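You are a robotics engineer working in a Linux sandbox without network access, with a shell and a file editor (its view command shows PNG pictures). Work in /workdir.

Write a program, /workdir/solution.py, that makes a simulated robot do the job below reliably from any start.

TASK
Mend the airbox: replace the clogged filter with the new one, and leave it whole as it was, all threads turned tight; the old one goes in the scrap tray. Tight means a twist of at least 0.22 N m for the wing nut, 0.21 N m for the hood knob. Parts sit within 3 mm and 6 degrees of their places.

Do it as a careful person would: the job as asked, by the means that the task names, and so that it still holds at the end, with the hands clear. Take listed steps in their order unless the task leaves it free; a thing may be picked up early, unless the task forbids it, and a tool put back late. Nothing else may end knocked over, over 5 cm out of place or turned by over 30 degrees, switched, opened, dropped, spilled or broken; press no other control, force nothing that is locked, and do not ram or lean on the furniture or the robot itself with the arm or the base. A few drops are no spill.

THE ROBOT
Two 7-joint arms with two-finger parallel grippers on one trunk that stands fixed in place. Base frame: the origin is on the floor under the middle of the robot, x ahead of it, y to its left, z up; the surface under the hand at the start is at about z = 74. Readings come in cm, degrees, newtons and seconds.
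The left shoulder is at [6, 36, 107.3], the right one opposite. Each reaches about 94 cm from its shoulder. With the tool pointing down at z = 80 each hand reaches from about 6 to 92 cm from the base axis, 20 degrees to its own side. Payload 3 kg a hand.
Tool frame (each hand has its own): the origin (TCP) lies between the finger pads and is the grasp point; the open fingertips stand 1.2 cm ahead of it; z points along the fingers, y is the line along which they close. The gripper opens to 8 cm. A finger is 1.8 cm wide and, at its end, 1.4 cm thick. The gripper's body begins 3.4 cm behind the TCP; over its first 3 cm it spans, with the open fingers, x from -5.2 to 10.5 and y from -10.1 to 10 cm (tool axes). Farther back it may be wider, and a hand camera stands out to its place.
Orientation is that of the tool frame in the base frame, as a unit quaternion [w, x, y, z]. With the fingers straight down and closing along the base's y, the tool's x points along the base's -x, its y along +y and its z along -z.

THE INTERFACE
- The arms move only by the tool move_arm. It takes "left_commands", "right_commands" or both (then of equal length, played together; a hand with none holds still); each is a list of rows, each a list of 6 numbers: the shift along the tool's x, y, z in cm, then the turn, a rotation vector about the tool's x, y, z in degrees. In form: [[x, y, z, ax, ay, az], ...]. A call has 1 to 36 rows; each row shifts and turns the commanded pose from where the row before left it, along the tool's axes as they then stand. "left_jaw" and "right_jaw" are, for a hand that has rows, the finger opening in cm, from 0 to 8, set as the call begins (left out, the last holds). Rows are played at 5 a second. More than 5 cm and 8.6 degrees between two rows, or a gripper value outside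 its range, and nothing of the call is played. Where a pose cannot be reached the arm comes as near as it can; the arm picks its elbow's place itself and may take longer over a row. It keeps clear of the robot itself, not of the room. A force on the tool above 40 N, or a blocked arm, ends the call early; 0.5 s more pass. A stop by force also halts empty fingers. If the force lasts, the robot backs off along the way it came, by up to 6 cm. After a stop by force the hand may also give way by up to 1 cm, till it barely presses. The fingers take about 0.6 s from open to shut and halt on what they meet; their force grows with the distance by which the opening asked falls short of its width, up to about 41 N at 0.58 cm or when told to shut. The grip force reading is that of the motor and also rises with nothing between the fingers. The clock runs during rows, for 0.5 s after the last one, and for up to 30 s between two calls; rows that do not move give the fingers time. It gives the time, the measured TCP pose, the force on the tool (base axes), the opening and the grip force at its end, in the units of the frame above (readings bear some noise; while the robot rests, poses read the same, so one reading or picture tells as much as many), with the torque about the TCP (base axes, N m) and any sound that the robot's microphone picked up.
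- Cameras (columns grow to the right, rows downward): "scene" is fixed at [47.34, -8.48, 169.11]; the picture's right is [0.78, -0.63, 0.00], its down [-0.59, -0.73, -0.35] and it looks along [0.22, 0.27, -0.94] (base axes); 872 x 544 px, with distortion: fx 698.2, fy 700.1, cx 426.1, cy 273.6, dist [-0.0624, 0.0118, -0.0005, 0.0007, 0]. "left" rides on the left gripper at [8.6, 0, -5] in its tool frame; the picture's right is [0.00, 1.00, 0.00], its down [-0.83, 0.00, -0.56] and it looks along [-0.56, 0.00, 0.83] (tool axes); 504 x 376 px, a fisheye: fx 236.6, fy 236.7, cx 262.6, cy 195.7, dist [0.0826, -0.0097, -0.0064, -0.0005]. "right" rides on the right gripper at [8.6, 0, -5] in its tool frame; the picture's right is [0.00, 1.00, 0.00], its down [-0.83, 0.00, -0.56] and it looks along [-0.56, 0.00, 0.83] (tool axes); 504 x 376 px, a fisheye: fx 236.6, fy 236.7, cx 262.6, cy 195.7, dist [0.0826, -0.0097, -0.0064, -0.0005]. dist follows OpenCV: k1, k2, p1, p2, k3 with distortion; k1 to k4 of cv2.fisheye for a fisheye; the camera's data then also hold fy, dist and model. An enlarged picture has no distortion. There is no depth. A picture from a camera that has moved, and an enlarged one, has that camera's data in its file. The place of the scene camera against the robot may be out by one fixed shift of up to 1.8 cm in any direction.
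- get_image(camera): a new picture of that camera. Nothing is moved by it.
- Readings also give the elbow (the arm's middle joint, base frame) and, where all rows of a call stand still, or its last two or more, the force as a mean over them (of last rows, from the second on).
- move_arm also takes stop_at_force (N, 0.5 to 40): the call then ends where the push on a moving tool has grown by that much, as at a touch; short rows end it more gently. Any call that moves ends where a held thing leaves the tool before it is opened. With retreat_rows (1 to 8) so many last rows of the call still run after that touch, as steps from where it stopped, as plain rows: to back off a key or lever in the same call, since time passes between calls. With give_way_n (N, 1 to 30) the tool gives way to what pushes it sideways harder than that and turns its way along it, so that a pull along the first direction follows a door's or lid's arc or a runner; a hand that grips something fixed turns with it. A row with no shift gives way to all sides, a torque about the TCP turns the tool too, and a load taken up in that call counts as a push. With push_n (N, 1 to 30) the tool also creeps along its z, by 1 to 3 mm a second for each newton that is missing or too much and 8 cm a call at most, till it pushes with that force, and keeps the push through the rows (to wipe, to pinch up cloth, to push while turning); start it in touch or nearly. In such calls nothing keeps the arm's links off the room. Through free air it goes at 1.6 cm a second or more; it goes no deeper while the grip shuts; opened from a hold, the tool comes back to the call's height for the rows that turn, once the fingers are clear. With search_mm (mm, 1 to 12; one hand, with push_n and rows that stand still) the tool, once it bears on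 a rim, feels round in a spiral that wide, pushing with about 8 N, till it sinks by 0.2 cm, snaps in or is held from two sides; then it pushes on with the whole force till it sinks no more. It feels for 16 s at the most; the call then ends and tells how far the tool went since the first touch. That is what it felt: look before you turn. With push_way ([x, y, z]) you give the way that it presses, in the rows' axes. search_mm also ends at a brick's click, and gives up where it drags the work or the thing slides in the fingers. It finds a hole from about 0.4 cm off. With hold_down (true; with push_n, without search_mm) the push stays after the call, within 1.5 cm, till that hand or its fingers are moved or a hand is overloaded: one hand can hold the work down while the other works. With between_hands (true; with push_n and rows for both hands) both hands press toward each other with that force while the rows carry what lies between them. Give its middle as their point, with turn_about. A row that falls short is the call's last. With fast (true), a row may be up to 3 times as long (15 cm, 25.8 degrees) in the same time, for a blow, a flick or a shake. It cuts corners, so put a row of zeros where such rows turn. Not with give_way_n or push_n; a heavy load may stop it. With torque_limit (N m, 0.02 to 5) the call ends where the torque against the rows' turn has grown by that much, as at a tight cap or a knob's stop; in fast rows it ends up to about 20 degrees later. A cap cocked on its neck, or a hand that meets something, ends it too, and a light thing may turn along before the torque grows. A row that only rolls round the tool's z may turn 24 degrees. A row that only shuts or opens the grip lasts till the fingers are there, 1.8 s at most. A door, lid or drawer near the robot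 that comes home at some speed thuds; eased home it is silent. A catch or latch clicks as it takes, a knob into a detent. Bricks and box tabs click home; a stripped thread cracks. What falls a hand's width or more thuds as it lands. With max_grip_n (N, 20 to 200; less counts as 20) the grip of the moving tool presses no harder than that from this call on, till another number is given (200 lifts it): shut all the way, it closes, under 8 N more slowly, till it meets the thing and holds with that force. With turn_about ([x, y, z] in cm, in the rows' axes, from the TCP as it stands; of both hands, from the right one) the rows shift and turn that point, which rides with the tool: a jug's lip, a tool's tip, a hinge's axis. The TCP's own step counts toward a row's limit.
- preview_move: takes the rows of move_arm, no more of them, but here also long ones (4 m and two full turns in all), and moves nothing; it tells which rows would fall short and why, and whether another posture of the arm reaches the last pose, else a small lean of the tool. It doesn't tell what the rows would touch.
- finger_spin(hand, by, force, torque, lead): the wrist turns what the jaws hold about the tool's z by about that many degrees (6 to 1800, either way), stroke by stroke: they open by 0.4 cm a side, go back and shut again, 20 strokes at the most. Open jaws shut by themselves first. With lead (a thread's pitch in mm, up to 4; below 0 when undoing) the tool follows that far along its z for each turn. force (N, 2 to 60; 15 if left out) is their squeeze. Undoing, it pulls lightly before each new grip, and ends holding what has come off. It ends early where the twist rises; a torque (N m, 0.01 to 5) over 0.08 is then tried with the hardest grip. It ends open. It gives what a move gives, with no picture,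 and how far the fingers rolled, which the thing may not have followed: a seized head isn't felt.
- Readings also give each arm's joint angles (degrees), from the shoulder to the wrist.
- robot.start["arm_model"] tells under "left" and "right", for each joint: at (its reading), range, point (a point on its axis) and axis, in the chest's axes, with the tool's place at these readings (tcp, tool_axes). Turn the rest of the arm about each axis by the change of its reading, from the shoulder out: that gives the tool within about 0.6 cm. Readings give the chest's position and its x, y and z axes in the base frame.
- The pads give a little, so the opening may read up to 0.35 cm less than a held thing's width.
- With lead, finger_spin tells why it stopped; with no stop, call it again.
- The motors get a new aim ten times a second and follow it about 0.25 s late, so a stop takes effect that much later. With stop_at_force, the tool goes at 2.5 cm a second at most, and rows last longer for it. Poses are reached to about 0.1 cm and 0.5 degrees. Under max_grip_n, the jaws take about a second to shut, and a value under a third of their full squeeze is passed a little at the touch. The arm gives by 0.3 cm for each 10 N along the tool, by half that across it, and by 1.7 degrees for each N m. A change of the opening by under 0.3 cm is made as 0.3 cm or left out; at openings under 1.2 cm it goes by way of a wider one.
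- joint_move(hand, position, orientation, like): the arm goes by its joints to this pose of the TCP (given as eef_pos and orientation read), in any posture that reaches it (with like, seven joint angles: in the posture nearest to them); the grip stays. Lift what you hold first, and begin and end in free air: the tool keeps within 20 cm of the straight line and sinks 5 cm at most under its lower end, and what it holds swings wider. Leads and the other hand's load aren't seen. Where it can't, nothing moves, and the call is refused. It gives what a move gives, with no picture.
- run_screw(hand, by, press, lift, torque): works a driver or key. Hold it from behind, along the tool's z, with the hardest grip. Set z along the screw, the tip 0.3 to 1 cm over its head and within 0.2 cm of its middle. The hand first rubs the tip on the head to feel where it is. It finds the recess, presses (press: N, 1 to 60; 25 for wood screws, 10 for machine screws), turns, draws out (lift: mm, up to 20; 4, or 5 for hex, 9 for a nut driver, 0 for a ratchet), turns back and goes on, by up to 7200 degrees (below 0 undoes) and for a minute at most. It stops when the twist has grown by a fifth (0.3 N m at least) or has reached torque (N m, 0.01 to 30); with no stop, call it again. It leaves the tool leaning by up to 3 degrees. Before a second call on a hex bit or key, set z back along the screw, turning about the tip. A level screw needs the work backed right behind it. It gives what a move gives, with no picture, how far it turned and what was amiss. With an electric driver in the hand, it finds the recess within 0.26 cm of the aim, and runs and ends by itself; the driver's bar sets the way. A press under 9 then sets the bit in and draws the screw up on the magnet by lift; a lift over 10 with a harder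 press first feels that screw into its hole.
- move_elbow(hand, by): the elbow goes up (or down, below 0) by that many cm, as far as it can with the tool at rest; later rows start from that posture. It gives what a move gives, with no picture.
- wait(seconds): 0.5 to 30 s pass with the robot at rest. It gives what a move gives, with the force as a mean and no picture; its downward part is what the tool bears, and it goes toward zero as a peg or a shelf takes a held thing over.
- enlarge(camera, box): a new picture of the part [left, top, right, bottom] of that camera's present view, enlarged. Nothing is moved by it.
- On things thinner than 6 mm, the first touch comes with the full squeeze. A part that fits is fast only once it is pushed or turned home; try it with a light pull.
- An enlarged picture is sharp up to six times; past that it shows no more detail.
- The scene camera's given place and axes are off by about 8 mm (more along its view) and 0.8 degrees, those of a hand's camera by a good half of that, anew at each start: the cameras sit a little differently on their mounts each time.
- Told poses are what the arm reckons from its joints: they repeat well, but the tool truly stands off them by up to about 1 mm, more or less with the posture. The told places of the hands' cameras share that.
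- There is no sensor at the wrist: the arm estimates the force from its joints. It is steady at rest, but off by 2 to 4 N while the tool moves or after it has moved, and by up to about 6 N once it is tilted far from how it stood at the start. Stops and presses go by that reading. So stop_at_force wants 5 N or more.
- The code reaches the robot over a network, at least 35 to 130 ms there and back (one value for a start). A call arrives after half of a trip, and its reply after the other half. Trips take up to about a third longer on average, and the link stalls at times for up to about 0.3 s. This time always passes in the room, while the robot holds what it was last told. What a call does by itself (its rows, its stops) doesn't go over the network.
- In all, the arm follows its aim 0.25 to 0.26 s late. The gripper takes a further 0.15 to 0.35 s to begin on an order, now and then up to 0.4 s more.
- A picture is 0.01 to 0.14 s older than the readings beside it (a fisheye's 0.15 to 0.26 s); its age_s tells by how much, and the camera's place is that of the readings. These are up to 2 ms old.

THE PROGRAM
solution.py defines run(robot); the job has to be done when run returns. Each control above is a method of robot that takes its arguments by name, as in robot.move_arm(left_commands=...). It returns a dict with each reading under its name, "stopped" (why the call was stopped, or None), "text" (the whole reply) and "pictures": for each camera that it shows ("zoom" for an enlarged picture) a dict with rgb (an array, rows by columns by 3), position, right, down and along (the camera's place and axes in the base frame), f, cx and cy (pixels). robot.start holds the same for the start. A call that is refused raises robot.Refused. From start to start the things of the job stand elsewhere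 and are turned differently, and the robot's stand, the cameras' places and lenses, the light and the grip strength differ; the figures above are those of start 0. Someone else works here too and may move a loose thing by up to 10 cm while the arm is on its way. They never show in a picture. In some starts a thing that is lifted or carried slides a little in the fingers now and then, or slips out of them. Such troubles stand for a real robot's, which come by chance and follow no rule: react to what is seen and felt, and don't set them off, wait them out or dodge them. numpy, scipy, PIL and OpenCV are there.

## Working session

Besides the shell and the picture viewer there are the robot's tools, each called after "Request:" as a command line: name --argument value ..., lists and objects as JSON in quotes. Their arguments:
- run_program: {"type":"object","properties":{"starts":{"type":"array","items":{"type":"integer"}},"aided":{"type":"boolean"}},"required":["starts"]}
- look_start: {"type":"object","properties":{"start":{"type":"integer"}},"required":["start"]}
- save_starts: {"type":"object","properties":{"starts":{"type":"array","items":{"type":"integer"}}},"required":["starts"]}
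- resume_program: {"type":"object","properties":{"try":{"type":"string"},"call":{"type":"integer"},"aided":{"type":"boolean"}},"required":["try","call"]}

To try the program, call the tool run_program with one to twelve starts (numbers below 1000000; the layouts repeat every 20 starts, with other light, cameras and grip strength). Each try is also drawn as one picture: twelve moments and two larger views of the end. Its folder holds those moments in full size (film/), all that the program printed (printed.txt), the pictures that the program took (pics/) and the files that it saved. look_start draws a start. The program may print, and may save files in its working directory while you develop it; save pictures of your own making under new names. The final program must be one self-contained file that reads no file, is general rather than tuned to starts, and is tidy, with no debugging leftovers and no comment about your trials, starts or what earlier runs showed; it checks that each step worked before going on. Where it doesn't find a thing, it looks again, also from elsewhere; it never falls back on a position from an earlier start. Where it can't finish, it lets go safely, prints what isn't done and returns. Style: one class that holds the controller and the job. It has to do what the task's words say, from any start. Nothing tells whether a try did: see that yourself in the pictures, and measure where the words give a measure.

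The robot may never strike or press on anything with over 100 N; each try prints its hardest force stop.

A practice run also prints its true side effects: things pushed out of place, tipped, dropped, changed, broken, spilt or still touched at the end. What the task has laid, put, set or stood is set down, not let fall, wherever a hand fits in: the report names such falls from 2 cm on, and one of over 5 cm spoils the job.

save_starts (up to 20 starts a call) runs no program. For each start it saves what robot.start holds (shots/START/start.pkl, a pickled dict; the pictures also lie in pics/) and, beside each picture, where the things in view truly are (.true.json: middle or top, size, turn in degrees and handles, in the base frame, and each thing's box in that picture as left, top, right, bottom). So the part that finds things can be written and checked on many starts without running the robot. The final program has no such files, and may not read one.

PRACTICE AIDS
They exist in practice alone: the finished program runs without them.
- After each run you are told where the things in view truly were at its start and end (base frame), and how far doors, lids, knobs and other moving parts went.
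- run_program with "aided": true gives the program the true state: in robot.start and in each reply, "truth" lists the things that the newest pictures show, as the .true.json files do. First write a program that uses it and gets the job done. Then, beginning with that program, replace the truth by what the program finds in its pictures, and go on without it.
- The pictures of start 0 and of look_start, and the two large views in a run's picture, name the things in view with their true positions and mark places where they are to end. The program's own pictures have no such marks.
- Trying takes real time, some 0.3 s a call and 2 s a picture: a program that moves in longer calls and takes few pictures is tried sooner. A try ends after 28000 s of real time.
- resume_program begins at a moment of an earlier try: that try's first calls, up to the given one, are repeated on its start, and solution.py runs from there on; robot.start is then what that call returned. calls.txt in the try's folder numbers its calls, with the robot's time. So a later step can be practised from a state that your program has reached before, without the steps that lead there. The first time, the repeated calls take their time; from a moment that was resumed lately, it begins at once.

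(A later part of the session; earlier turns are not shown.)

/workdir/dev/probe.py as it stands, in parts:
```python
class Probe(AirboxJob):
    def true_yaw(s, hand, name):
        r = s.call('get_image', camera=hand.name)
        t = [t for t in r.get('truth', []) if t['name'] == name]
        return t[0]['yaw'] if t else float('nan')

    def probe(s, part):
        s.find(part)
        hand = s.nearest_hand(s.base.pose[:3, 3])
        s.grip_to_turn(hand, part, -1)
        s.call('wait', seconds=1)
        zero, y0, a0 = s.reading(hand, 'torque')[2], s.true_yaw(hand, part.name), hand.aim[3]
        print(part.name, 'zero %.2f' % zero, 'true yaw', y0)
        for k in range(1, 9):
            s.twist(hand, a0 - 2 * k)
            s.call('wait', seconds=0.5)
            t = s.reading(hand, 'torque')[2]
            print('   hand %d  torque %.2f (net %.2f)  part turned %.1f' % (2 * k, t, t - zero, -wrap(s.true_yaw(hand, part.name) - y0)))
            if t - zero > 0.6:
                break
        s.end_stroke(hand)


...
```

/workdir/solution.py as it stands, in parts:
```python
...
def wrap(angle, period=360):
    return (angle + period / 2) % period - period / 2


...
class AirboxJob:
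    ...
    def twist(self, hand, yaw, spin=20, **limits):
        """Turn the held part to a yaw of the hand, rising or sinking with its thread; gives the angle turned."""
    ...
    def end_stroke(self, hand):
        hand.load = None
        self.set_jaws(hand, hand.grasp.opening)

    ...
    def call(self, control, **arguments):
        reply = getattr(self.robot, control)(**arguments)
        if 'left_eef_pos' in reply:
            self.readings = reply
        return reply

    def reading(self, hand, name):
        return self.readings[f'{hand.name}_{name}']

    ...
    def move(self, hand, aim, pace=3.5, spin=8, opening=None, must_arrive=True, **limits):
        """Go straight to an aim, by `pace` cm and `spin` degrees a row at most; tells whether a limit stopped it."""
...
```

Request:
resume_program --try "040_start305" --call 734 --aided true

```text
start 305: the program ran to its end; ended at 2067 s after 278 calls; force stops 0; side effects: none; picture: runs/041_start305/film.png
truly, at the start (base frame, cm): new filter middle [65.3, -22.0, 77.7], turned -179.0 degrees; red airbox hood middle [60.0, -10.0, 83.5], turned -90.0 degrees; hood knob middle [60.0, -10.0, 88.4], turned -90.0 degrees; scrap tray top [62.5, 11.5, 75.8], turned -90.0 degrees; scrap tray middle [62.5, 11.5, 76.8], turned -90.0 degrees; airbox base middle [60.0, -10.0, 81.9], turned -90.0 degrees; airbox board middle [55.5, -10.0, 75.2], turned -90.0 degrees
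truly, at the end (base frame, cm): new filter middle [60.1, -9.9, 81.9], turned 89.0 degrees; filter retaining plate middle [60.0, -10.0, 84.6], turned -91.0 degrees; red airbox hood middle [60.0, -27.6, 79.3], turned -179.0 degrees; wing nut middle [60.0, -10.0, 86.1], turned 131.0 degrees; hood knob middle [48.5, -10.0, 76.3], turned -66.0 degrees; clogged filter middle [62.5, 11.6, 78.1], turned -180.0 degrees; scrap tray top [62.5, 11.5, 75.8], turned -90.0 degrees
hood knob zero 0.18 true yaw -174.0
   hand 2  torque 0.44 (net 0.26)  part turned 1.0
   hand 4  torque 0.50 (net 0.32)  part turned 1.0
   hand 6  torque 0.36 (net 0.18)  part turned 2.0
   hand 8  torque 0.42 (net 0.24)  part turned 2.0
   hand 10  torque 0.33 (net 0.15)  part turned 3.0
   hand 12  torque 0.32 (net 0.14)  part turned 3.0
   hand 14  torque 0.32 (net 0.14)  part turned 3.0
   hand 16  torque 0.24 (net 0.06)  part turned 3.0
wing nut zero 0.20 true yaw 133.0
   hand 2  torque 0.17 (net -0.03)  part turned 2.0
   hand 4  torque 0.31 (net 0.11)  part turned 2.0
   hand 6  torque 0.12 (net -0.08)  part turned 2.0
   hand 8  torque 0.16 (net -0.04)  part turned 2.0
   hand 10  torque 0.11 (net -0.09)  part turned 2.0
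   hand 12  torque 0.13 (net -0.07)  part turned 2.0
   hand 14  torque 0.04 (net -0.16)  part turned 2.0
   hand 16  torque 0.04 (net -0.16)  part turned 2.0
```

```bash
cd /workdir; cp dev/final_040.py solution.py; for r in 038_start53 038_start55; do echo == $r; awk '/STEP.*tighten/{p=1} /STEP.*(fit the hood|check)/{p=0} p&&/twist|grip|STEP/' runs/$r/dev.txt | cut -c1-150; done
```

```text
== 038_start53
[626 1226s 1326r] STEP 11 tighten the wing nut
   grip left wing nut [ 70.06   0.14  87.34 -90.1    0.     0.  ] e [-0.02 -0.   -0.  ] w [1.36] h 10.46
      twist -106 Tz 0.16 F [-0.5, -2.9, 0.3] w 1.36
   grip left wing nut [ 70.06   0.14  87.31 -16.23   0.     0.  ] e [-0.05  0.05 -0.  ] w [1.39] h 10.43
      twist -180 Tz 0.04 F [-1.5, -2.6, -2.8] w 1.36
   grip left wing nut [ 70.06   0.14  87.27 -16.23   0.     0.  ] e [-0.02 -0.01  0.06] w [1.36] h 10.39
      twist -180 Tz 0.08 F [0.6, -2.3, 0.8] w 1.36
   grip left wing nut [ 70.06   0.14  87.22 -16.23   0.     0.  ] e [-0.02  0.06  0.03] w [1.36] h 10.34
      twist -180 Tz 0.22 F [0.0, -2.7, -1.1] w 1.36
   grip left wing nut [ 70.06   0.14  87.18 -16.23   0.     0.  ] e [-0.04  0.06  0.01] w [1.36] h 10.30
      twist -180 Tz -0.01 F [-0.3, -2.2, 0.2] w 1.34
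   grip left wing nut [ 70.06   0.14  87.13 -16.23   0.     0.  ] e [-0.01 -0.    0.04] w [1.34] h 10.25
      twist -180 Tz -0.05 F [-1.4, -3.4, 1.2] w 1.28
   grip left wing nut [ 70.06   0.14  87.09 -16.23   0.     0.  ] e [ 0.02  0.05 -0.01] w [1.28] h 10.21
      twist -180 Tz 0.08 F [-2.3, -4.2, 1.6] w 1.28
   grip left wing nut [ 70.06   0.14  87.04 -16.23   0.     0.  ] e [-0.06  0.06  0.03] w [1.28] h 10.16
      twist -180 Tz 0.04 F [-0.4, -4.5, 0.4] w 1.28
   grip left wing nut [ 70.06   0.14  87.   -16.23   0.     0.  ] e [-0.07  0.01 -0.02] w [1.28] h 10.12
      twist -180 Tz 0.08 F [-1.0, -4.3, 1.7] w 1.28
   grip left wing nut [ 70.06   0.14  86.95 -16.23   0.     0.  ] e [0.   0.07 0.01] w [1.28] h 10.07
      twist -180 Tz -0.01 F [-0.5, -4.6, 2.7] w 1.28
   grip left wing nut [ 70.06   0.14  86.91 -16.23   0.     0.  ] e [0.   0.05 0.04] w [1.28] h 10.03
      twist -180 Tz 0.06 F [-0.5, -2.9, 0.8] w 1.28
   grip left wing nut [ 70.06   0.14  86.88 -16.23   0.     0.  ] e [-0.02  0.07 -0.01] w [1.28] h 10.00
      twist -180 Tz -0.03 F [-0.9, -4.5, -0.9] w 1.28
   grip left wing nut [ 70.06   0.14  86.88 -16.23   0.     0.  ] e [-0.08 -0.05 -0.02] w [1.28] h 10.00
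      twist -180 Tz 0.09 F [-0.7, -4.6, -0.4] w 1.28
   grip left wing nut [ 70.06   0.14  86.88 -16.23   0.     0.  ] e [-0.09  0.01  0.07] w [1.28] h 10.00
      twist -62 Tz 0.0 F [-0.2, -2.2, -2.8] w 1.3
      twist -7 Tz 0.69 F [-1.9, -3.5, -1.5] w 1.32
[835 1630s 1789r] STEP 14 tighten the hood knob
   grip left hood knob [70.01  0.07 89.47  0.38  0.    0.  ] e [ 0.06 -0.01 -0.05] w [2.98] h 12.56
      twist -197 Tz -0.01 F [0.8, -4.9, -2.4] w 2.98
   grip left hood knob [70.01  0.07 89.43 43.7   0.    0.  ] e [ 0.06  0.09 -0.05] w [2.98] h 12.51
      twist -240 Tz -0.02 F [-1.3, -5.5, -0.8] w 2.98
   grip left hood knob [70.01  0.07 89.37 43.7   0.    0.  ] e [ 0.13  0.1  -0.03] w [2.81] h 12.46
      twist -240 Tz -0.07 F [-2.1, -3.1, -0.3] w 2.81
   grip left hood knob [70.01  0.07 89.32 43.7   0.    0.  ] e [0.05 0.04 0.03] w [2.98] h 12.41
      twist -240 Tz 0.02 F [-1.2, -2.8, 1.4] w 2.98
   grip left hood knob [70.01  0.07 89.27 43.7   0.    0.  ] e [0.09 0.07 0.03] w [2.98] h 12.35
      twist -240 Tz -0.01 F [-1.2, -4.6, 0.1] w 2.98
   grip left hood knob [70.01  0.07 89.21 43.7   0.    0.  ] e [0.06 0.01 0.02] w [2.81] h 12.30
      twist -240 Tz -0.1 F [-1.5, -3.7, 1.5] w 2.81
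   grip left hood knob [70.01  0.07 89.16 43.7   0.    0.  ] e [ 0.07  0.07 -0.05] w [2.98] h 12.25
      twist -240 Tz 0.06 F [0.6, -5.9, -1.0] w 2.98
   grip left hood knob [70.01  0.07 89.11 43.7   0.    0.  ] e [0.05 0.06 0.04] w [2.98] h 12.19
      twist -240 Tz -0.08 F [-1.0, -3.3, 1.8] w 2.98
   grip left hood knob [70.01  0.07 89.05 43.7   0.    0.  ] e [ 0.1   0.05 -0.03] w [2.81] h 12.14
      twist -240 Tz -0.1 F [-1.5, -3.6, 2.0] w 2.81
   grip left hood knob [70.01  0.07 89.01 43.7   0.    0.  ] e [0.11 0.03 0.02] w [2.98] h 12.10
      twist -114 Tz 0.08 F [-1.0, -1.9, -1.1] w 2.81
      twist -7 Tz 0.61 F [-2.6, -1.6, -0.7] w 2.81
== 038_start55
[594 1116s 1212r] STEP 11 tighten the wing nut
   grip left wing nut [ 64.95   4.99  87.24 -82.79   0.     0.  ] e [ 0.02 -0.04 -0.02] w [1.4] h 10.44
      twist -112 Tz 0.15 F [-1.0, 1.9, -1.0] w 1.4
   grip left wing nut [ 64.95   4.99  87.21 -14.73   0.     0.  ] e [-0.05 -0.13 -0.  ] w [1.4] h 10.41
      twist -180 Tz 0.13 F [-0.3, -0.8, -2.1] w 1.4
   grip left wing nut [ 64.95   4.99  87.17 -14.73   0.     0.  ] e [-0.1  -0.04 -0.01] w [1.4] h 10.37
      twist -180 Tz 0.03 F [0.5, 2.1, 0.5] w 1.4
   grip left wing nut [ 64.95   4.99  87.12 -14.73   0.     0.  ] e [-0.09 -0.03 -0.01] w [1.4] h 10.32
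      twist -180 Tz 0.2 F [0.2, 0.1, -0.7] w 1.4
   grip left wing nut [ 64.95   4.99  87.08 -14.73   0.     0.  ] e [-0.09 -0.09  0.03] w [1.4] h 10.28
      twist -180 Tz 0.15 F [0.5, 1.3, 0.7] w 1.4
   grip left wing nut [ 64.95   4.99  87.03 -14.73   0.     0.  ] e [-0.1  -0.07 -0.04] w [1.4] h 10.23
      twist -180 Tz 0.11 F [3.6, 3.4, 0.1] w 1.4
   grip left wing nut [ 64.95   4.99  86.99 -14.73   0.     0.  ] e [-0.08 -0.04  0.01] w [1.4] h 10.19
      twist -180 Tz 0.1 F [1.1, -0.1, -0.8] w 1.36
   grip left wing nut [ 64.95   4.99  86.94 -14.73   0.     0.  ] e [-0.05 -0.06  0.05] w [1.4] h 10.14
      twist -180 Tz 0.27 F [2.0, 1.2, -2.3] w 1.4
   grip left wing nut [ 64.95   4.99  86.9  -14.73   0.     0.  ] e [-0.07 -0.11  0.03] w [1.4] h 10.10
      twist -180 Tz 0.13 F [0.9, 0.5, 1.4] w 1.3
   grip left wing nut [ 64.95   4.99  86.85 -14.73   0.     0.  ] e [-0.08 -0.09  0.04] w [1.33] h 10.05
      twist -180 Tz 0.19 F [3.2, 0.2, 0.0] w 1.33
   grip left wing nut [ 64.95   4.99  86.81 -14.73   0.     0.  ] e [-0.05 -0.05  0.03] w [1.3] h 10.01
      twist -180 Tz 0.2 F [-0.5, 1.0, -0.9] w 1.3
   grip left wing nut [ 64.95   4.99  86.8  -14.73   0.     0.  ] e [-0.06 -0.07  0.05] w [1.3] h 10.00
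      twist -180 Tz 0.12 F [2.0, 1.6, -1.7] w 1.3
   grip left wing nut [ 64.95   4.99  86.8  -14.73   0.     0.  ] e [-0.04 -0.04  0.02] w [1.3] h 10.00
      twist -180 Tz 0.18 F [1.1, 0.0, 0.2] w 1.3
   grip left wing nut [ 64.95   4.99  86.8  -14.73   0.     0.  ] e [-0.03 -0.06  0.02] w [1.3] h 10.00
      twist -75 Tz 0.12 F [2.5, -0.3, -2.9] w 1.33
      twist -7 Tz 0.7 F [-0.9, 0.2, 0.2] w 1.36
[844 1599s 1795r] STEP 14 tighten the hood knob
   grip left hood knob [64.89  4.94 89.4  -0.22  0.    0.  ] e [ 0.02 -0.02 -0.02] w [2.82] h 12.57
      twist -195 Tz 0.11 F [1.1, 0.1, -1.5] w 2.82
   grip left hood knob [64.89  4.94 89.36 45.27  0.    0.  ] e [-0.01 -0.05  0.  ] w [2.98] h 12.53
      twist -240 Tz 0.07 F [2.1, 3.2, -0.5] w 2.98
   grip left hood knob [64.89  4.94 89.3  45.27  0.    0.  ] e [-0.   -0.05  0.03] w [3.01] h 12.47
      twist -240 Tz 0.0 F [3.0, 3.8, -0.9] w 3.01
   grip left hood knob [64.89  4.94 89.25 45.27  0.    0.  ] e [0.03 0.04 0.  ] w [2.82] h 12.42
      twist -240 Tz -0.06 F [0.8, 0.7, 0.9] w 2.82
   grip left hood knob [64.89  4.94 89.2  45.27  0.    0.  ] e [-0.01 -0.04 -0.01] w [3.01] h 12.37
      twist -240 Tz 0.1 F [2.7, 2.4, -0.1] w 3.01
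   grip left hood knob [64.89  4.94 89.14 45.27  0.    0.  ] e [-0.01  0.03 -0.01] w [2.98] h 12.31
      twist -240 Tz 0.14 F [1.2, 0.4, -0.9] w 2.98
   grip left hood knob [64.89  4.94 89.09 45.27  0.    0.  ] e [ 0.01 -0.01  0.03] w [2.82] h 12.26
      twist -240 Tz 0.06 F [1.1, 2.7, 0.3] w 2.82
   grip left hood knob [64.89  4.94 89.04 45.27  0.    0.  ] e [ 0.03 -0.03 -0.03] w [3.01] h 12.21
      twist -240 Tz 0.06 F [1.0, -0.5, -0.3] w 2.98
   grip left hood knob [64.89  4.94 88.98 45.27  0.    0.  ] e [ 0.04  0.02 -0.  ] w [3.01] h 12.15
      twist -240 Tz 0.04 F [4.6, 1.8, -0.8] w 3.01
   grip left hood knob [64.89  4.94 88.93 45.27  0.    0.  ] e [ 0.01 -0.02 -0.03] w [2.82] h 12.10
      twist -80 Tz -0.03 F [-1.5, 2.5, -0.8] w 2.82
      twist -7 Tz 0.43 F [-0.3, 1.7, 0.7] w 2.82
      twist -7 Tz 0.46 F [0.0, 0.6, -0.2] w 2.82
      twist -7 Tz 0.55 F [-2.1, 0.6, 1.0] w 2.82
```

```bash
cd /workdir; ls runs | head -80 | tr '\n' ' '; grep -l -i "torque" runs/00*/printed.txt runs/01*/printed.txt 2>/dev/null | head -30
```

```text
002_start4 003_start5 004_start5 005_start5 006_start5 007_start5 008_start5 009_start5 010_start5 011_start5 012_start5 013_start5 014_start5 015_start5 016_start5 017_start5 018_start5 019_start5 020_start10 020_start16 020_start7 021_start5 022_start5 023_start5 025_start16 025_start3 026_start1 026_start10 026_start16 026_start3 027_start1 028_start1 029_start16 030_start21 030_start22 030_start25 030_start27 030_start28 030_start29 030_start32 030_start33 031_start21 032_start21 033_start41 033_start42 033_start43 033_start44 033_start45 033_start46 033_start47 033_start48 033_start49 033_start50 033_start51 033_start52 034_start60 034_start66 035_start41 035_start43 035_start45 035_start48 035_start49 035_start52 036_start42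 036_start44 036_start46 036_start47 036_start50 036_start51 037_start42 038_start53 038_start54 038_start55 038_start56 038_start57 038_start58 038_start59 038_start80 039_start201 039_start204 runs/003_start5/printed.txt
runs/006_start5/printed.txt
runs/009_start5/printed.txt
runs/012_start5/printed.txt
runs/014_start5/printed.txt
```

```bash
cd /workdir; for r in 009 012 014; do echo == $r; head -c 2500 runs/${r}_start5/printed.txt; done
python3 - <<'E'
p='/workdir/dev/probe.py'
s=open(p).read()
a=s.index("        for k in range(1, 9):"); b=s.index("        s.end_stroke(hand)")
s=s[:a]+'''        for k in range(1, 4):
            s.twist(hand, a0 - 7 * k)
            t = s.reading(hand, 'torque')[2]
            later = [s.call('wait', seconds=0.5)[hand.name + '_torque'][2] for _ in range(3)]
            print('   hand %d  torque %.2f then %s  part turned %.1f  width %.2f' % (7 * k, t, later, -wrap(s.true_yaw(hand, part.name) - y0), s.reading(hand, 'grip_width')))
        s.end_stroke(hand)
        print('   fingers open: torque %.2f' % s.reading(hand, 'torque')[2], 'part turned', -wrap(s.true_yaw(hand, part.name) - y0))
        s.twist_free = s.move(hand, hand.aim - [0, 0, 0, 7, 0, 0])
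        print('   7 degrees with open fingers: torque %.2f' % s.reading(hand, 'torque')[2])
        return
'''+s[b:]
open(p,'w').write(s)
E
cat dev/final_040.py dev/probe.py > solution.py; python3 -m py_compile solution.py
```

```text
== 009
go [60.04 -9.99 87.99] [60.1, -10.03, 87.81] yaw 179.77 z [ 0. -0.] F [-1.0, 0.4, -4.3] T [0.18, -0.25, 0.17] w 3.28 g 36.8 j7 -125.1  
    wing nut [60.2, -10.0, 86.8] -90.0 tilt 1 [86.1, 87.6]
    airbox base [60.1, -10.0, 82.2] -90.0 tilt 1 [75.6, 88.7]
go [60.04 -9.99 87.59] [60.07, -10.03, 87.65] yaw 179.77 z [ 0. -0.] F [-0.4, 0.0, -4.4] T [0.18, -0.26, 0.18] w 3.28 g 37.3 j7 -125.1  
jaw 5 [60.07, -10.03, 87.56] yaw 179.77 z [ 0. -0.] F [-0.1, -0.9, 0.9] T [0.19, -0.21, 0.22] w 4.99 g 0.1 j7 -125.1  
roll -180 [59.96, -9.97, 87.82] yaw -0.34 z [-0.004 -0.002] F [-0.3, 1.1, 0.2] T [-0.09, -0.14, 0.02] w 4.99 g 0.0 j7 38.0  
jaw 0 [59.99, -10.01, 87.83] yaw -0.11 z [-0.004 -0.002] F [0.4, -0.8, 0.6] T [0.08, -0.07, 0.07] w 3.28 g 37.3 j7 37.7  
roll 180 [60.01, -9.98, 87.87] yaw 179.66 z [ 0.004 -0.002] F [-2.1, 0.7, -0.2] T [-0.18, 0.07, 0.11] w 3.28 g 37.0 j7 -125.3  
go [60.01 -9.98 88.27] [59.98, -10.01, 88.12] yaw 179.66 z [ 0.002 -0.002] F [-0.4, 1.7, -6.9] T [-0.18, 0.07, 0.09] w 3.28 g 37.4 j7 -125.6  
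    wing nut [60.0, -10.0, 86.8] 90.0 tilt 0 [86.1, 87.6]
    airbox base [60.0, -10.0, 82.2] -89.0 tilt 0 [75.7, 88.7]
go [60.01 -9.98 87.87] [60.0, -10.02, 87.89] yaw 179.66 z [-0.006  0.002] F [-0.1, 1.2, -3.0] T [-0.25, -0.06, 0.05] w 3.28 g 36.8 j7 -125.8  
jaw 5 [60.0, -10.0, 87.87] yaw 179.66 z [-0.006  0.   ] F [1.2, 1.8, 2.0] T [-0.27, 0.09, 0.04] w 4.97 g 0.0 j7 -125.7  
roll -180 [60.08, -9.99, 88.01] yaw -0.57 z [-0.006  0.004] F [-0.9, 0.7, 1.7] T [-0.02, -0.15, 0.0] w 4.97 g 0.0 j7 36.9  
jaw 0 [60.07, -9.97, 87.99] yaw -0.34 z [-0.006  0.004] F [-1.3, 1.1, 1.6] T [-0.03, -0.19, -0.06] w 3.25 g 37.0 j7 36.8  
roll 180 [60.07, -9.97, 88.05] yaw 180.00 z [-0.008 -0.004] F [-1.9, 1.1, -0.2] T [-0.46, -0.31, 0.0] w 3.25 g 36.9 j7 -126.7  
go [60.07 -9.97 88.45] [60.01, -10.04, 88.3] yaw 179.89 z [0.002 0.004] F [1.1, 1.2, -5.7] T [-0.39, 0.02, -0.06] w 3.25 g 37.3 j7 -126.5  
    wing nut [60.1, -10.0, 86.9] -90.0 tilt 0 [86.1, 87.6]
    airbox base [60.0, -10.0, 82.2] -89.0 tilt 0 [75.6, 88.7]
go [60.07 -9.97 88.05] [60.1, -9.86, 88.27] yaw 179.89 z [0.002 0.002] F [-1.1, -0.2, 0.4] T [-0.21, -0.14, 0.01] w 3.25 g 37.5 j7 -126.3  
jaw 5 [60.1, -9.86, 88.27] yaw 179.89 z [0.002 0.002] F [-0.6, 0.1, -0.2] T [-0.2, -0.14, 0.01] w 4.97 g 0.0 j7 -126.3  
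roll -180 [60.05, -9.91, 88.23] yaw -0.69 z [0.002 0.004] F [-2.3, 0.6, 0.5] T [-0.06, -0.25, -0.09] w 4.97 g 0.0 j7 37.6  
jaw 0 [60.08, -9.93, 88.23] yaw -0.23 z [0.002 0.006] F [-0.1, 1== 012
go [ 60.  -10.   86.9] [60.09, -9.96, 86.86] yaw 0.11 z [0.002 0.002] F [-1.2, 0.9, -1.4] T [-0.09, -0.17, -0.01] w 4.99 g 0.0 j7 37.7  
roll 179.8852938879562 [59.99, -9.89, 86.93] yaw 180.57 z [ 0.004 -0.002] F [-2.1, 1.4, -0.3] T [-0.01, -0.33, 0.04] w 4.99 g 0.0 j7 -125.4  
go [ 60.  -10.   86.9] [60.07, -10.06, 86.85] yaw 179.54 z [-0.004 -0.002] F [-0.5, 0.7, 0.4] T [0.04, -0.21, 0.09] w 4.99 g 0.0 j7 -124.8  
jaw 0 [60.08, -10.07, 86.85] yaw 179.54 z [-0.004 -0.002] F [-0.3, 1.2, 0.0] T [0.04, -0.14, 0.12] w 3.28 g 37.0 j7 -124.8  
    filter retaining plate [60.0, -10.1, 84.6] -91.0 tilt 0 [83.8, 85.4]
    wing nut [60.0, -10.1, 86.2] 89.0 tilt 0 [85.5, 87.0]
tl [59.98, -10.05, 86.83] yaw -0.57 z [-0.004  0.006] F [-3.1, 2.9, 1.1] T [0.25, -0.22, 0.11] w 3.28 g 37.0 j7 37.8  
    filter retaining plate [60.0, -10.1, 84.6] -91.0 tilt 0 [83.8, 85.4]
    wing nut [60.1, -10.1, 86.2] -91.0 tilt 0 [85.5, 86.9]
jaw 5 [60.03, -10.15, 86.81] yaw -0.57 z [-0.004  0.006] F [-2.2, 0.5, -0.6] T [-0.07, -0.25, 0.09] w 4.97 g 0.0 j7 37.7  
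roll 180.5736433863587 [60.06, -10.02, 86.86] yaw 180.69 z [-0.004 -0.   ] F [-1.0, -0.3, 1.0] T [0.19, -0.18, -0.13] w 4.97 g 0.1 j7 -126.0  
go [ 60.  -10.   86.9] [60.04, -10.07, 86.84] yaw 179.66 z [-0.004  0.002] F [-1.4, 2.2, 1.3] T [0.04, -0.21, -0.09] w 4.97 g 0.0 j7 -125.0  
jaw 0 [60.01, -10.04, 86.83] yaw 179.43 z [-0.006 -0.002] F [-0.6, 1.0, 2.4] T [0.11, -0.08, -0.05] w 3.28 g 37.1 j7 -124.8  
    filter retaining plate [60.0, -10.0, 84.6] -90.0 tilt 0 [83.8, 85.4]
    wing nut [60.0, -10.0, 86.2] -91.0 tilt 0 [85.4, 86.9]
tl [60.03, -10.05, 86.84] yaw -0.46 z [-0.002  0.006] F [0.2, 1.4, -0.2] T [-0.17, -0.13, -0.08] w 3.28 g 36.6 j7 37.8  
    filter retaining plate [60.0, -10.0, 84.6] -91.0 tilt 0 [83.8, 85.5]
    wing nut [60.0, -10.1, 86.2] 89.0 tilt 0 [85.5, 86.9]
jaw 5 [60.03, -10.05, 86.83] yaw -0.46 z [-0.002  0.006] F [-1.7, 1.7, 0.5] T [-0.23, -0.29, -0.01] w 4.99 g 0.0 j7 37.8  
roll 180.4587112192597 [59.97, -10.03, 86.93] yaw 180.23 z [0.002 0.   ] F [-0.2, -1.0, 0.0] T [0.12, 0.02, -0.14] w 4.99 g 0.0 j7 -125.3  
go [ 60.  -10.   86.9] [60.0, -10.06, 86.92] yaw 179.89 z [ 0.002 -0.   ] F [-0.9, 0.3, -0.2] T [-0.02, -0.03, -0.11] w 4.99 g 0.0 j7 -125.1  
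jaw 0 [59.97, -10.0, 86.78] yaw 179.54 z [ 0.002 -0.   ] F [1.3, 0.9, 0.2] T [-0.05, 0.09, -0.09] w 3.28 g 36.5 j7 -124.6  
    filter retaining plate [60.0, -10.0, 84.6] -91.0 tilt 0 [83.8, 85.4]
    wing nut [60.0, -10.0, 86.1] 89.0 tilt 0 [85.4, == 014
jaw 5 [60.0, -9.99, 86.81] yaw 81.97 z [0.002 0.001] F [0.3, 0.0, 1.2] T [0.13, 0.15, 0.01] w 4.99 g 0.0 j7 -36.5  
roll 90.02699029598668 [60.0, -9.97, 86.83] yaw 172.66 z [ 0.008 -0.001] F [-1.6, 1.5, 0.6] T [-0.18, -0.39, 0.01] w 4.99 g 0.1 j7 -118.3  
go [ 60.  -10.   86.8] [60.01, -9.98, 86.81] yaw 171.74 z [-0.008  0.007] F [-1.6, 2.1, 0.9] T [-0.33, -0.37, -0.04] w 4.99 g 0.0 j7 -118.2  
jaw 0 [60.01, -10.0, 86.8] yaw 171.40 z [-0.008  0.005] F [-1.9, 2.2, 0.6] T [-0.32, -0.37, -0.07] w 1.4 g 36.9 j7 -117.9  
back 219.6 Tz -0.19 1.33 nut 16.0 [60.0, -10.0, 86.1] plate -89.0 base -89.0 0  
L=0.2 206.9 Tz -0.04 1.33 nut 4.0 [60.0, -10.0, 86.1] plate -90.0 base -90.0 0 stopped in row 3 (right hand): the torque grew by the amount asked; th 
back 222.9 Tz -0.24 1.33 nut 20.0 [60.0, -10.0, 86.1] plate -89.0 base -89.0 0  
L=0.3 192.3 Tz -0.17 1.33 nut -8.0 [60.0, -10.0, 86.1] plate -90.0 base -90.0 0 stopped in row 7 (right hand): the torque grew by the amount asked; th 
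back 224.4 Tz -0.16 1.33 nut 21.0 [60.0, -10.0, 86.1] plate -89.0 base -89.0 0  
L=0.4 177.4 Tz -0.03 1.33 nut -22.0 [60.0, -10.0, 86.1] plate -91.0 base -91.0 0 stopped in row 11 (right hand): the torque grew by the amount asked; t 
back 217.3 Tz 0.05 1.33 nut 12.0 [60.0, -10.0, 86.1] plate -89.0 base -89.0 0  
L=0.5 97.2 Tz -0.02 1.33 nut -56.0 [60.0, -10.0, 86.1] plate -91.0 base -91.0 0 stopped in row 25 (right hand): the torque grew by the amount asked; t 
back 217.1 Tz 0.06 1.33 nut 10.0 [60.0, -10.0, 86.1] plate -89.0 base -89.0 0  
L=0.6 83.0 Tz -0.03 1.33 nut -70.0 [60.0, -10.0, 86.1] plate -90.0 base -90.0 0 stopped in row 29 (right hand): the torque grew by the amount asked; t 
back 218.8 Tz -0.23 1.33 nut 11.0 [60.0, -10.0, 86.1] plate -89.0 base -89.0 0  
L=0.8 106.2 Tz 0.09 1.3 nut -47.0 [60.0, -10.0, 86.1] plate -91.0 base -90.0 0 stopped in row 24 (right hand): the torque grew by the amount asked; t 
back 218.1 Tz -0.13 1.33 nut 11.0 [60.0, -10.0, 86.1] plate -89.0 base -89.0 0  
jaw 5 [60.0, -10.0, 86.87] yaw 217.92 z [-0.003  0.008] F [-0.6, 0.2, -0.4] T [0.04, -0.15, -0.08] w 5.02 g 0.1 j7 -161.2  
roll -116.92106526330423 [60.01, -10.03, 86.86] yaw 100.80 z [-0.005  0.009] F [0.3, 1.0, 1.6] T [-0.11, -0.03, 0.01] w 5.02 g 0.0 j7 -55.2  
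jaw 0 [60.0, -10.02, 86.87] yaw 100.87 z [-0.005  0.009] F [-1.3, 0.3, 0.8] T [-0.06, -0.27, -0.06] w 3.3 g 36.7 j7 -55.3  
spin 39.5 Tz 0.24 5.12 nut 13.0 [60.0, -10.0, 86.1] plate -91.0 base -91.0 0 the twist at the wrist rose to the 
```

Request:
resume_program --try "040_start305" --call 734 --aided true

```text
start 305: the program ran to its end; ended at 2097 s after 273 calls; force stops 0; side effects: none; picture: runs/042_start305/film.png
truly, at the start (base frame, cm): new filter middle [65.3, -22.0, 77.7], turned -179.0 degrees; red airbox hood middle [60.0, -10.0, 83.5], turned -90.0 degrees; hood knob middle [60.0, -10.0, 88.4], turned -90.0 degrees; scrap tray top [62.5, 11.5, 75.8], turned -90.0 degrees; scrap tray middle [62.5, 11.5, 76.8], turned -90.0 degrees; airbox base middle [60.0, -10.0, 81.9], turned -90.0 degrees; airbox board middle [55.5, -10.0, 75.2], turned -90.0 degrees
truly, at the end (base frame, cm): new filter middle [60.1, -9.9, 81.9], turned 89.0 degrees; filter retaining plate middle [60.1, -10.0, 84.6], turned -91.0 degrees; red airbox hood middle [60.0, -27.6, 79.3], turned 180.0 degrees; wing nut middle [60.0, -10.0, 86.1], turned 132.0 degrees; hood knob middle [48.5, -10.0, 76.3], turned 173.0 degrees; clogged filter middle [62.5, 11.6, 78.1], turned -180.0 degrees; scrap tray top [62.5, 11.5, 75.8], turned -90.0 degrees
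hood knob zero 0.21 true yaw -174.0
   hand 7  torque 0.05 then [0.05, 0.05, 0.03]  part turned -0.0  width 2.91
   hand 14  torque 0.24 then [0.22, 0.22, 0.23]  part turned -0.0  width 2.82
   hand 21  torque 0.67 then [0.41, 0.28, 0.26]  part turned 6.0  width 2.82
   fingers open: torque 0.05 part turned 6.0
   7 degrees with open fingers: torque 0.02
wing nut zero 0.24 true yaw 132.0
   hand 7  torque 0.13 then [0.1, 0.12, 0.1]  part turned 1.0  width 1.38
   hand 14  torque 0.06 then [0.03, 0.02, 0.0]  part turned -0.0  width 1.31
   hand 21  torque 0.14 then [0.06, 0.06, 0.06]  part turned -0.0  width 1.30
   fingers open: torque 0.04 part turned -0.0
   7 degrees with open fingers: torque 0.04
```

```bash
cd /workdir; python3 - <<'E'
p='/workdir/dev/probe.py'
s=open(p).read()
s=s.replace("for k in range(1, 4):","for k in range(1, 16):")
s=s.replace("s.reading(hand, 'grip_width')))\n","s.reading(hand, 'grip_width')))\n            if t > 0.55:\n                break\n")
open(p,'w').write(s)
E
cat dev/final_040.py dev/probe.py > solution.py; python3 -m py_compile solution.py; sed -n 15,30p dev/probe.py
```

```text
        print(part.name, 'zero %.2f' % zero, 'true yaw', y0)
        for k in range(1, 16):
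            s.twist(hand, a0 - 7 * k)
            t = s.reading(hand, 'torque')[2]
            later = [s.call('wait', seconds=0.5)[hand.name + '_torque'][2] for _ in range(3)]
            print('   hand %d  torque %.2f then %s  part turned %.1f  width %.2f' % (7 * k, t, later, -wrap(s.true_yaw(hand, part.name) - y0), s.reading(hand, 'grip_width')))
            if t > 0.55:
                break
        s.end_stroke(hand)
        print('   fingers open: torque %.2f' % s.reading(hand, 'torque')[2], 'part turned', -wrap(s.true_yaw(hand, part.name) - y0))
        s.twist_free = s.move(hand, hand.aim - [0, 0, 0, 7, 0, 0])
        print('   7 degrees with open fingers: torque %.2f' % s.reading(hand, 'torque')[2])
        return
        s.end_stroke(hand)
```

Request:
resume_program --try "040_start305" --call 734 --aided true

```text
start 305: the program ran to its end; ended at 2035 s after 250 calls; force stops 0; side effects: none; picture: runs/043_start305/film.png
truly, at the start (base frame, cm): new filter middle [65.3, -22.0, 77.7], turned -179.0 degrees; red airbox hood middle [60.0, -10.0, 83.5], turned -90.0 degrees; hood knob middle [60.0, -10.0, 88.4], turned -90.0 degrees; scrap tray top [62.5, 11.5, 75.8], turned -90.0 degrees; scrap tray middle [62.5, 11.5, 76.8], turned -90.0 degrees; airbox base middle [60.0, -10.0, 81.9], turned -90.0 degrees; airbox board middle [55.5, -10.0, 75.2], turned -90.0 degrees
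truly, at the end (base frame, cm): new filter middle [60.1, -9.9, 81.9], turned 89.0 degrees; filter retaining plate middle [60.0, -10.0, 84.6], turned -92.0 degrees; red airbox hood middle [60.0, -27.6, 79.3], turned -179.0 degrees; wing nut middle [60.0, -10.0, 86.1], turned 127.0 degrees; hood knob middle [48.6, -10.1, 76.3], turned -8.0 degrees; clogged filter middle [62.5, 11.6, 78.1], turned -180.0 degrees; scrap tray top [62.5, 11.5, 75.8], turned -90.0 degrees
hood knob zero 0.31 true yaw -174.0
   hand 7  torque 0.57 then [0.29, 0.33, 0.36]  part turned 1.0  width 3.02
   fingers open: torque 0.12 part turned 1.0
   7 degrees with open fingers: torque 0.23
wing nut zero 0.12 true yaw 133.0
   hand 7  torque 0.11 then [0.11, 0.08, 0.11]  part turned 2.0  width 1.41
   hand 14  torque 0.05 then [0.06, 0.07, 0.08]  part turned 2.0  width 1.38
   hand 21  torque 0.05 then [0.07, 0.06, 0.08]  part turned 1.0  width 1.33
   hand 28  torque 0.29 then [0.23, 0.21, 0.19]  part turned 2.0  width 1.33
   hand 35  torque 0.60 then [0.44, 0.37, 0.34]  part turned 6.0  width 1.38
   fingers open: torque 0.10 part turned 6.0
   7 degrees with open fingers: torque 0.14
```

Request:
resume_program --try "040_start314" --call 738 --aided true

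```text
start 314: the program ran to its end; ended at 1985 s after 273 calls; force stops 0; side effects: none; picture: runs/044_start314/film.png
truly, at the start (base frame, cm): new filter middle [57.3, -6.4, 77.7], turned 12.0 degrees; red airbox hood middle [60.0, 10.0, 83.5], turned -90.0 degrees; hood knob middle [60.0, 10.0, 88.4], turned -90.0 degrees; scrap tray top [62.5, 31.5, 75.8], turned -90.0 degrees; scrap tray middle [62.5, 31.5, 76.8], turned -90.0 degrees; airbox base middle [60.0, 10.0, 81.9], turned -90.0 degrees; airbox board middle [55.5, 10.0, 75.2], turned -90.0 degrees
truly, at the end (base frame, cm): new filter middle [60.0, 10.0, 81.9], turned -92.0 degrees; filter retaining plate middle [59.9, 9.9, 84.6], turned -90.0 degrees; red airbox hood middle [60.0, -7.6, 79.3], turned 0.0 degrees; wing nut middle [60.0, 10.0, 86.1], turned 105.0 degrees; hood knob middle [48.5, 10.0, 76.3], turned 112.0 degrees; clogged filter middle [62.6, 31.5, 78.1], turned -150.0 degrees; scrap tray top [62.5, 31.5, 75.8], turned -90.0 degrees; scrap tray middle [62.5, 31.5, 76.8], turned -90.0 degrees; spark plug packet middle [53.0, -62.5, 75.0], turned -6.0 degrees
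hood knob zero 0.00 true yaw -124.0
   hand 7  torque -0.04 then [-0.07, -0.06, -0.02]  part turned -0.0  width 2.92
   hand 14  torque 0.03 then [-0.02, 0.01, 0.01]  part turned -0.0  width 2.82
   hand 21  torque 0.47 then [0.36, 0.32, 0.21]  part turned 6.0  width 2.81
   hand 28  torque 0.68 then [0.52, 0.18, 0.15]  part turned 12.0  width 2.82
   fingers open: torque -0.07 part turned 12.0
   7 degrees with open fingers: torque -0.02
wing nut zero 0.05 true yaw 110.0
   hand 7  torque 0.05 then [0.02, 0.02, 0.02]  part turned -0.0  width 1.36
   hand 14  torque -0.11 then [-0.13, -0.12, -0.12]  part turned -0.0  width 1.32
   hand 21  torque 0.01 then [-0.05, -0.02, -0.02]  part turned -0.0  width 1.29
   hand 28  torque 0.31 then [0.13, 0.11, 0.06]  part turned 1.0  width 1.31
   hand 35  torque 0.67 then [0.55, 0.5, 0.47]  part turned 5.0  width 1.36
   fingers open: torque -0.18 part turned 5.0
   7 degrees with open fingers: torque -0.17
```

```bash
cd /workdir; cp dev/final_040.py solution.py; md5sum solution.py
```

```text
8f7895d27f143395f5df0aad2cb159ce  solution.py
```

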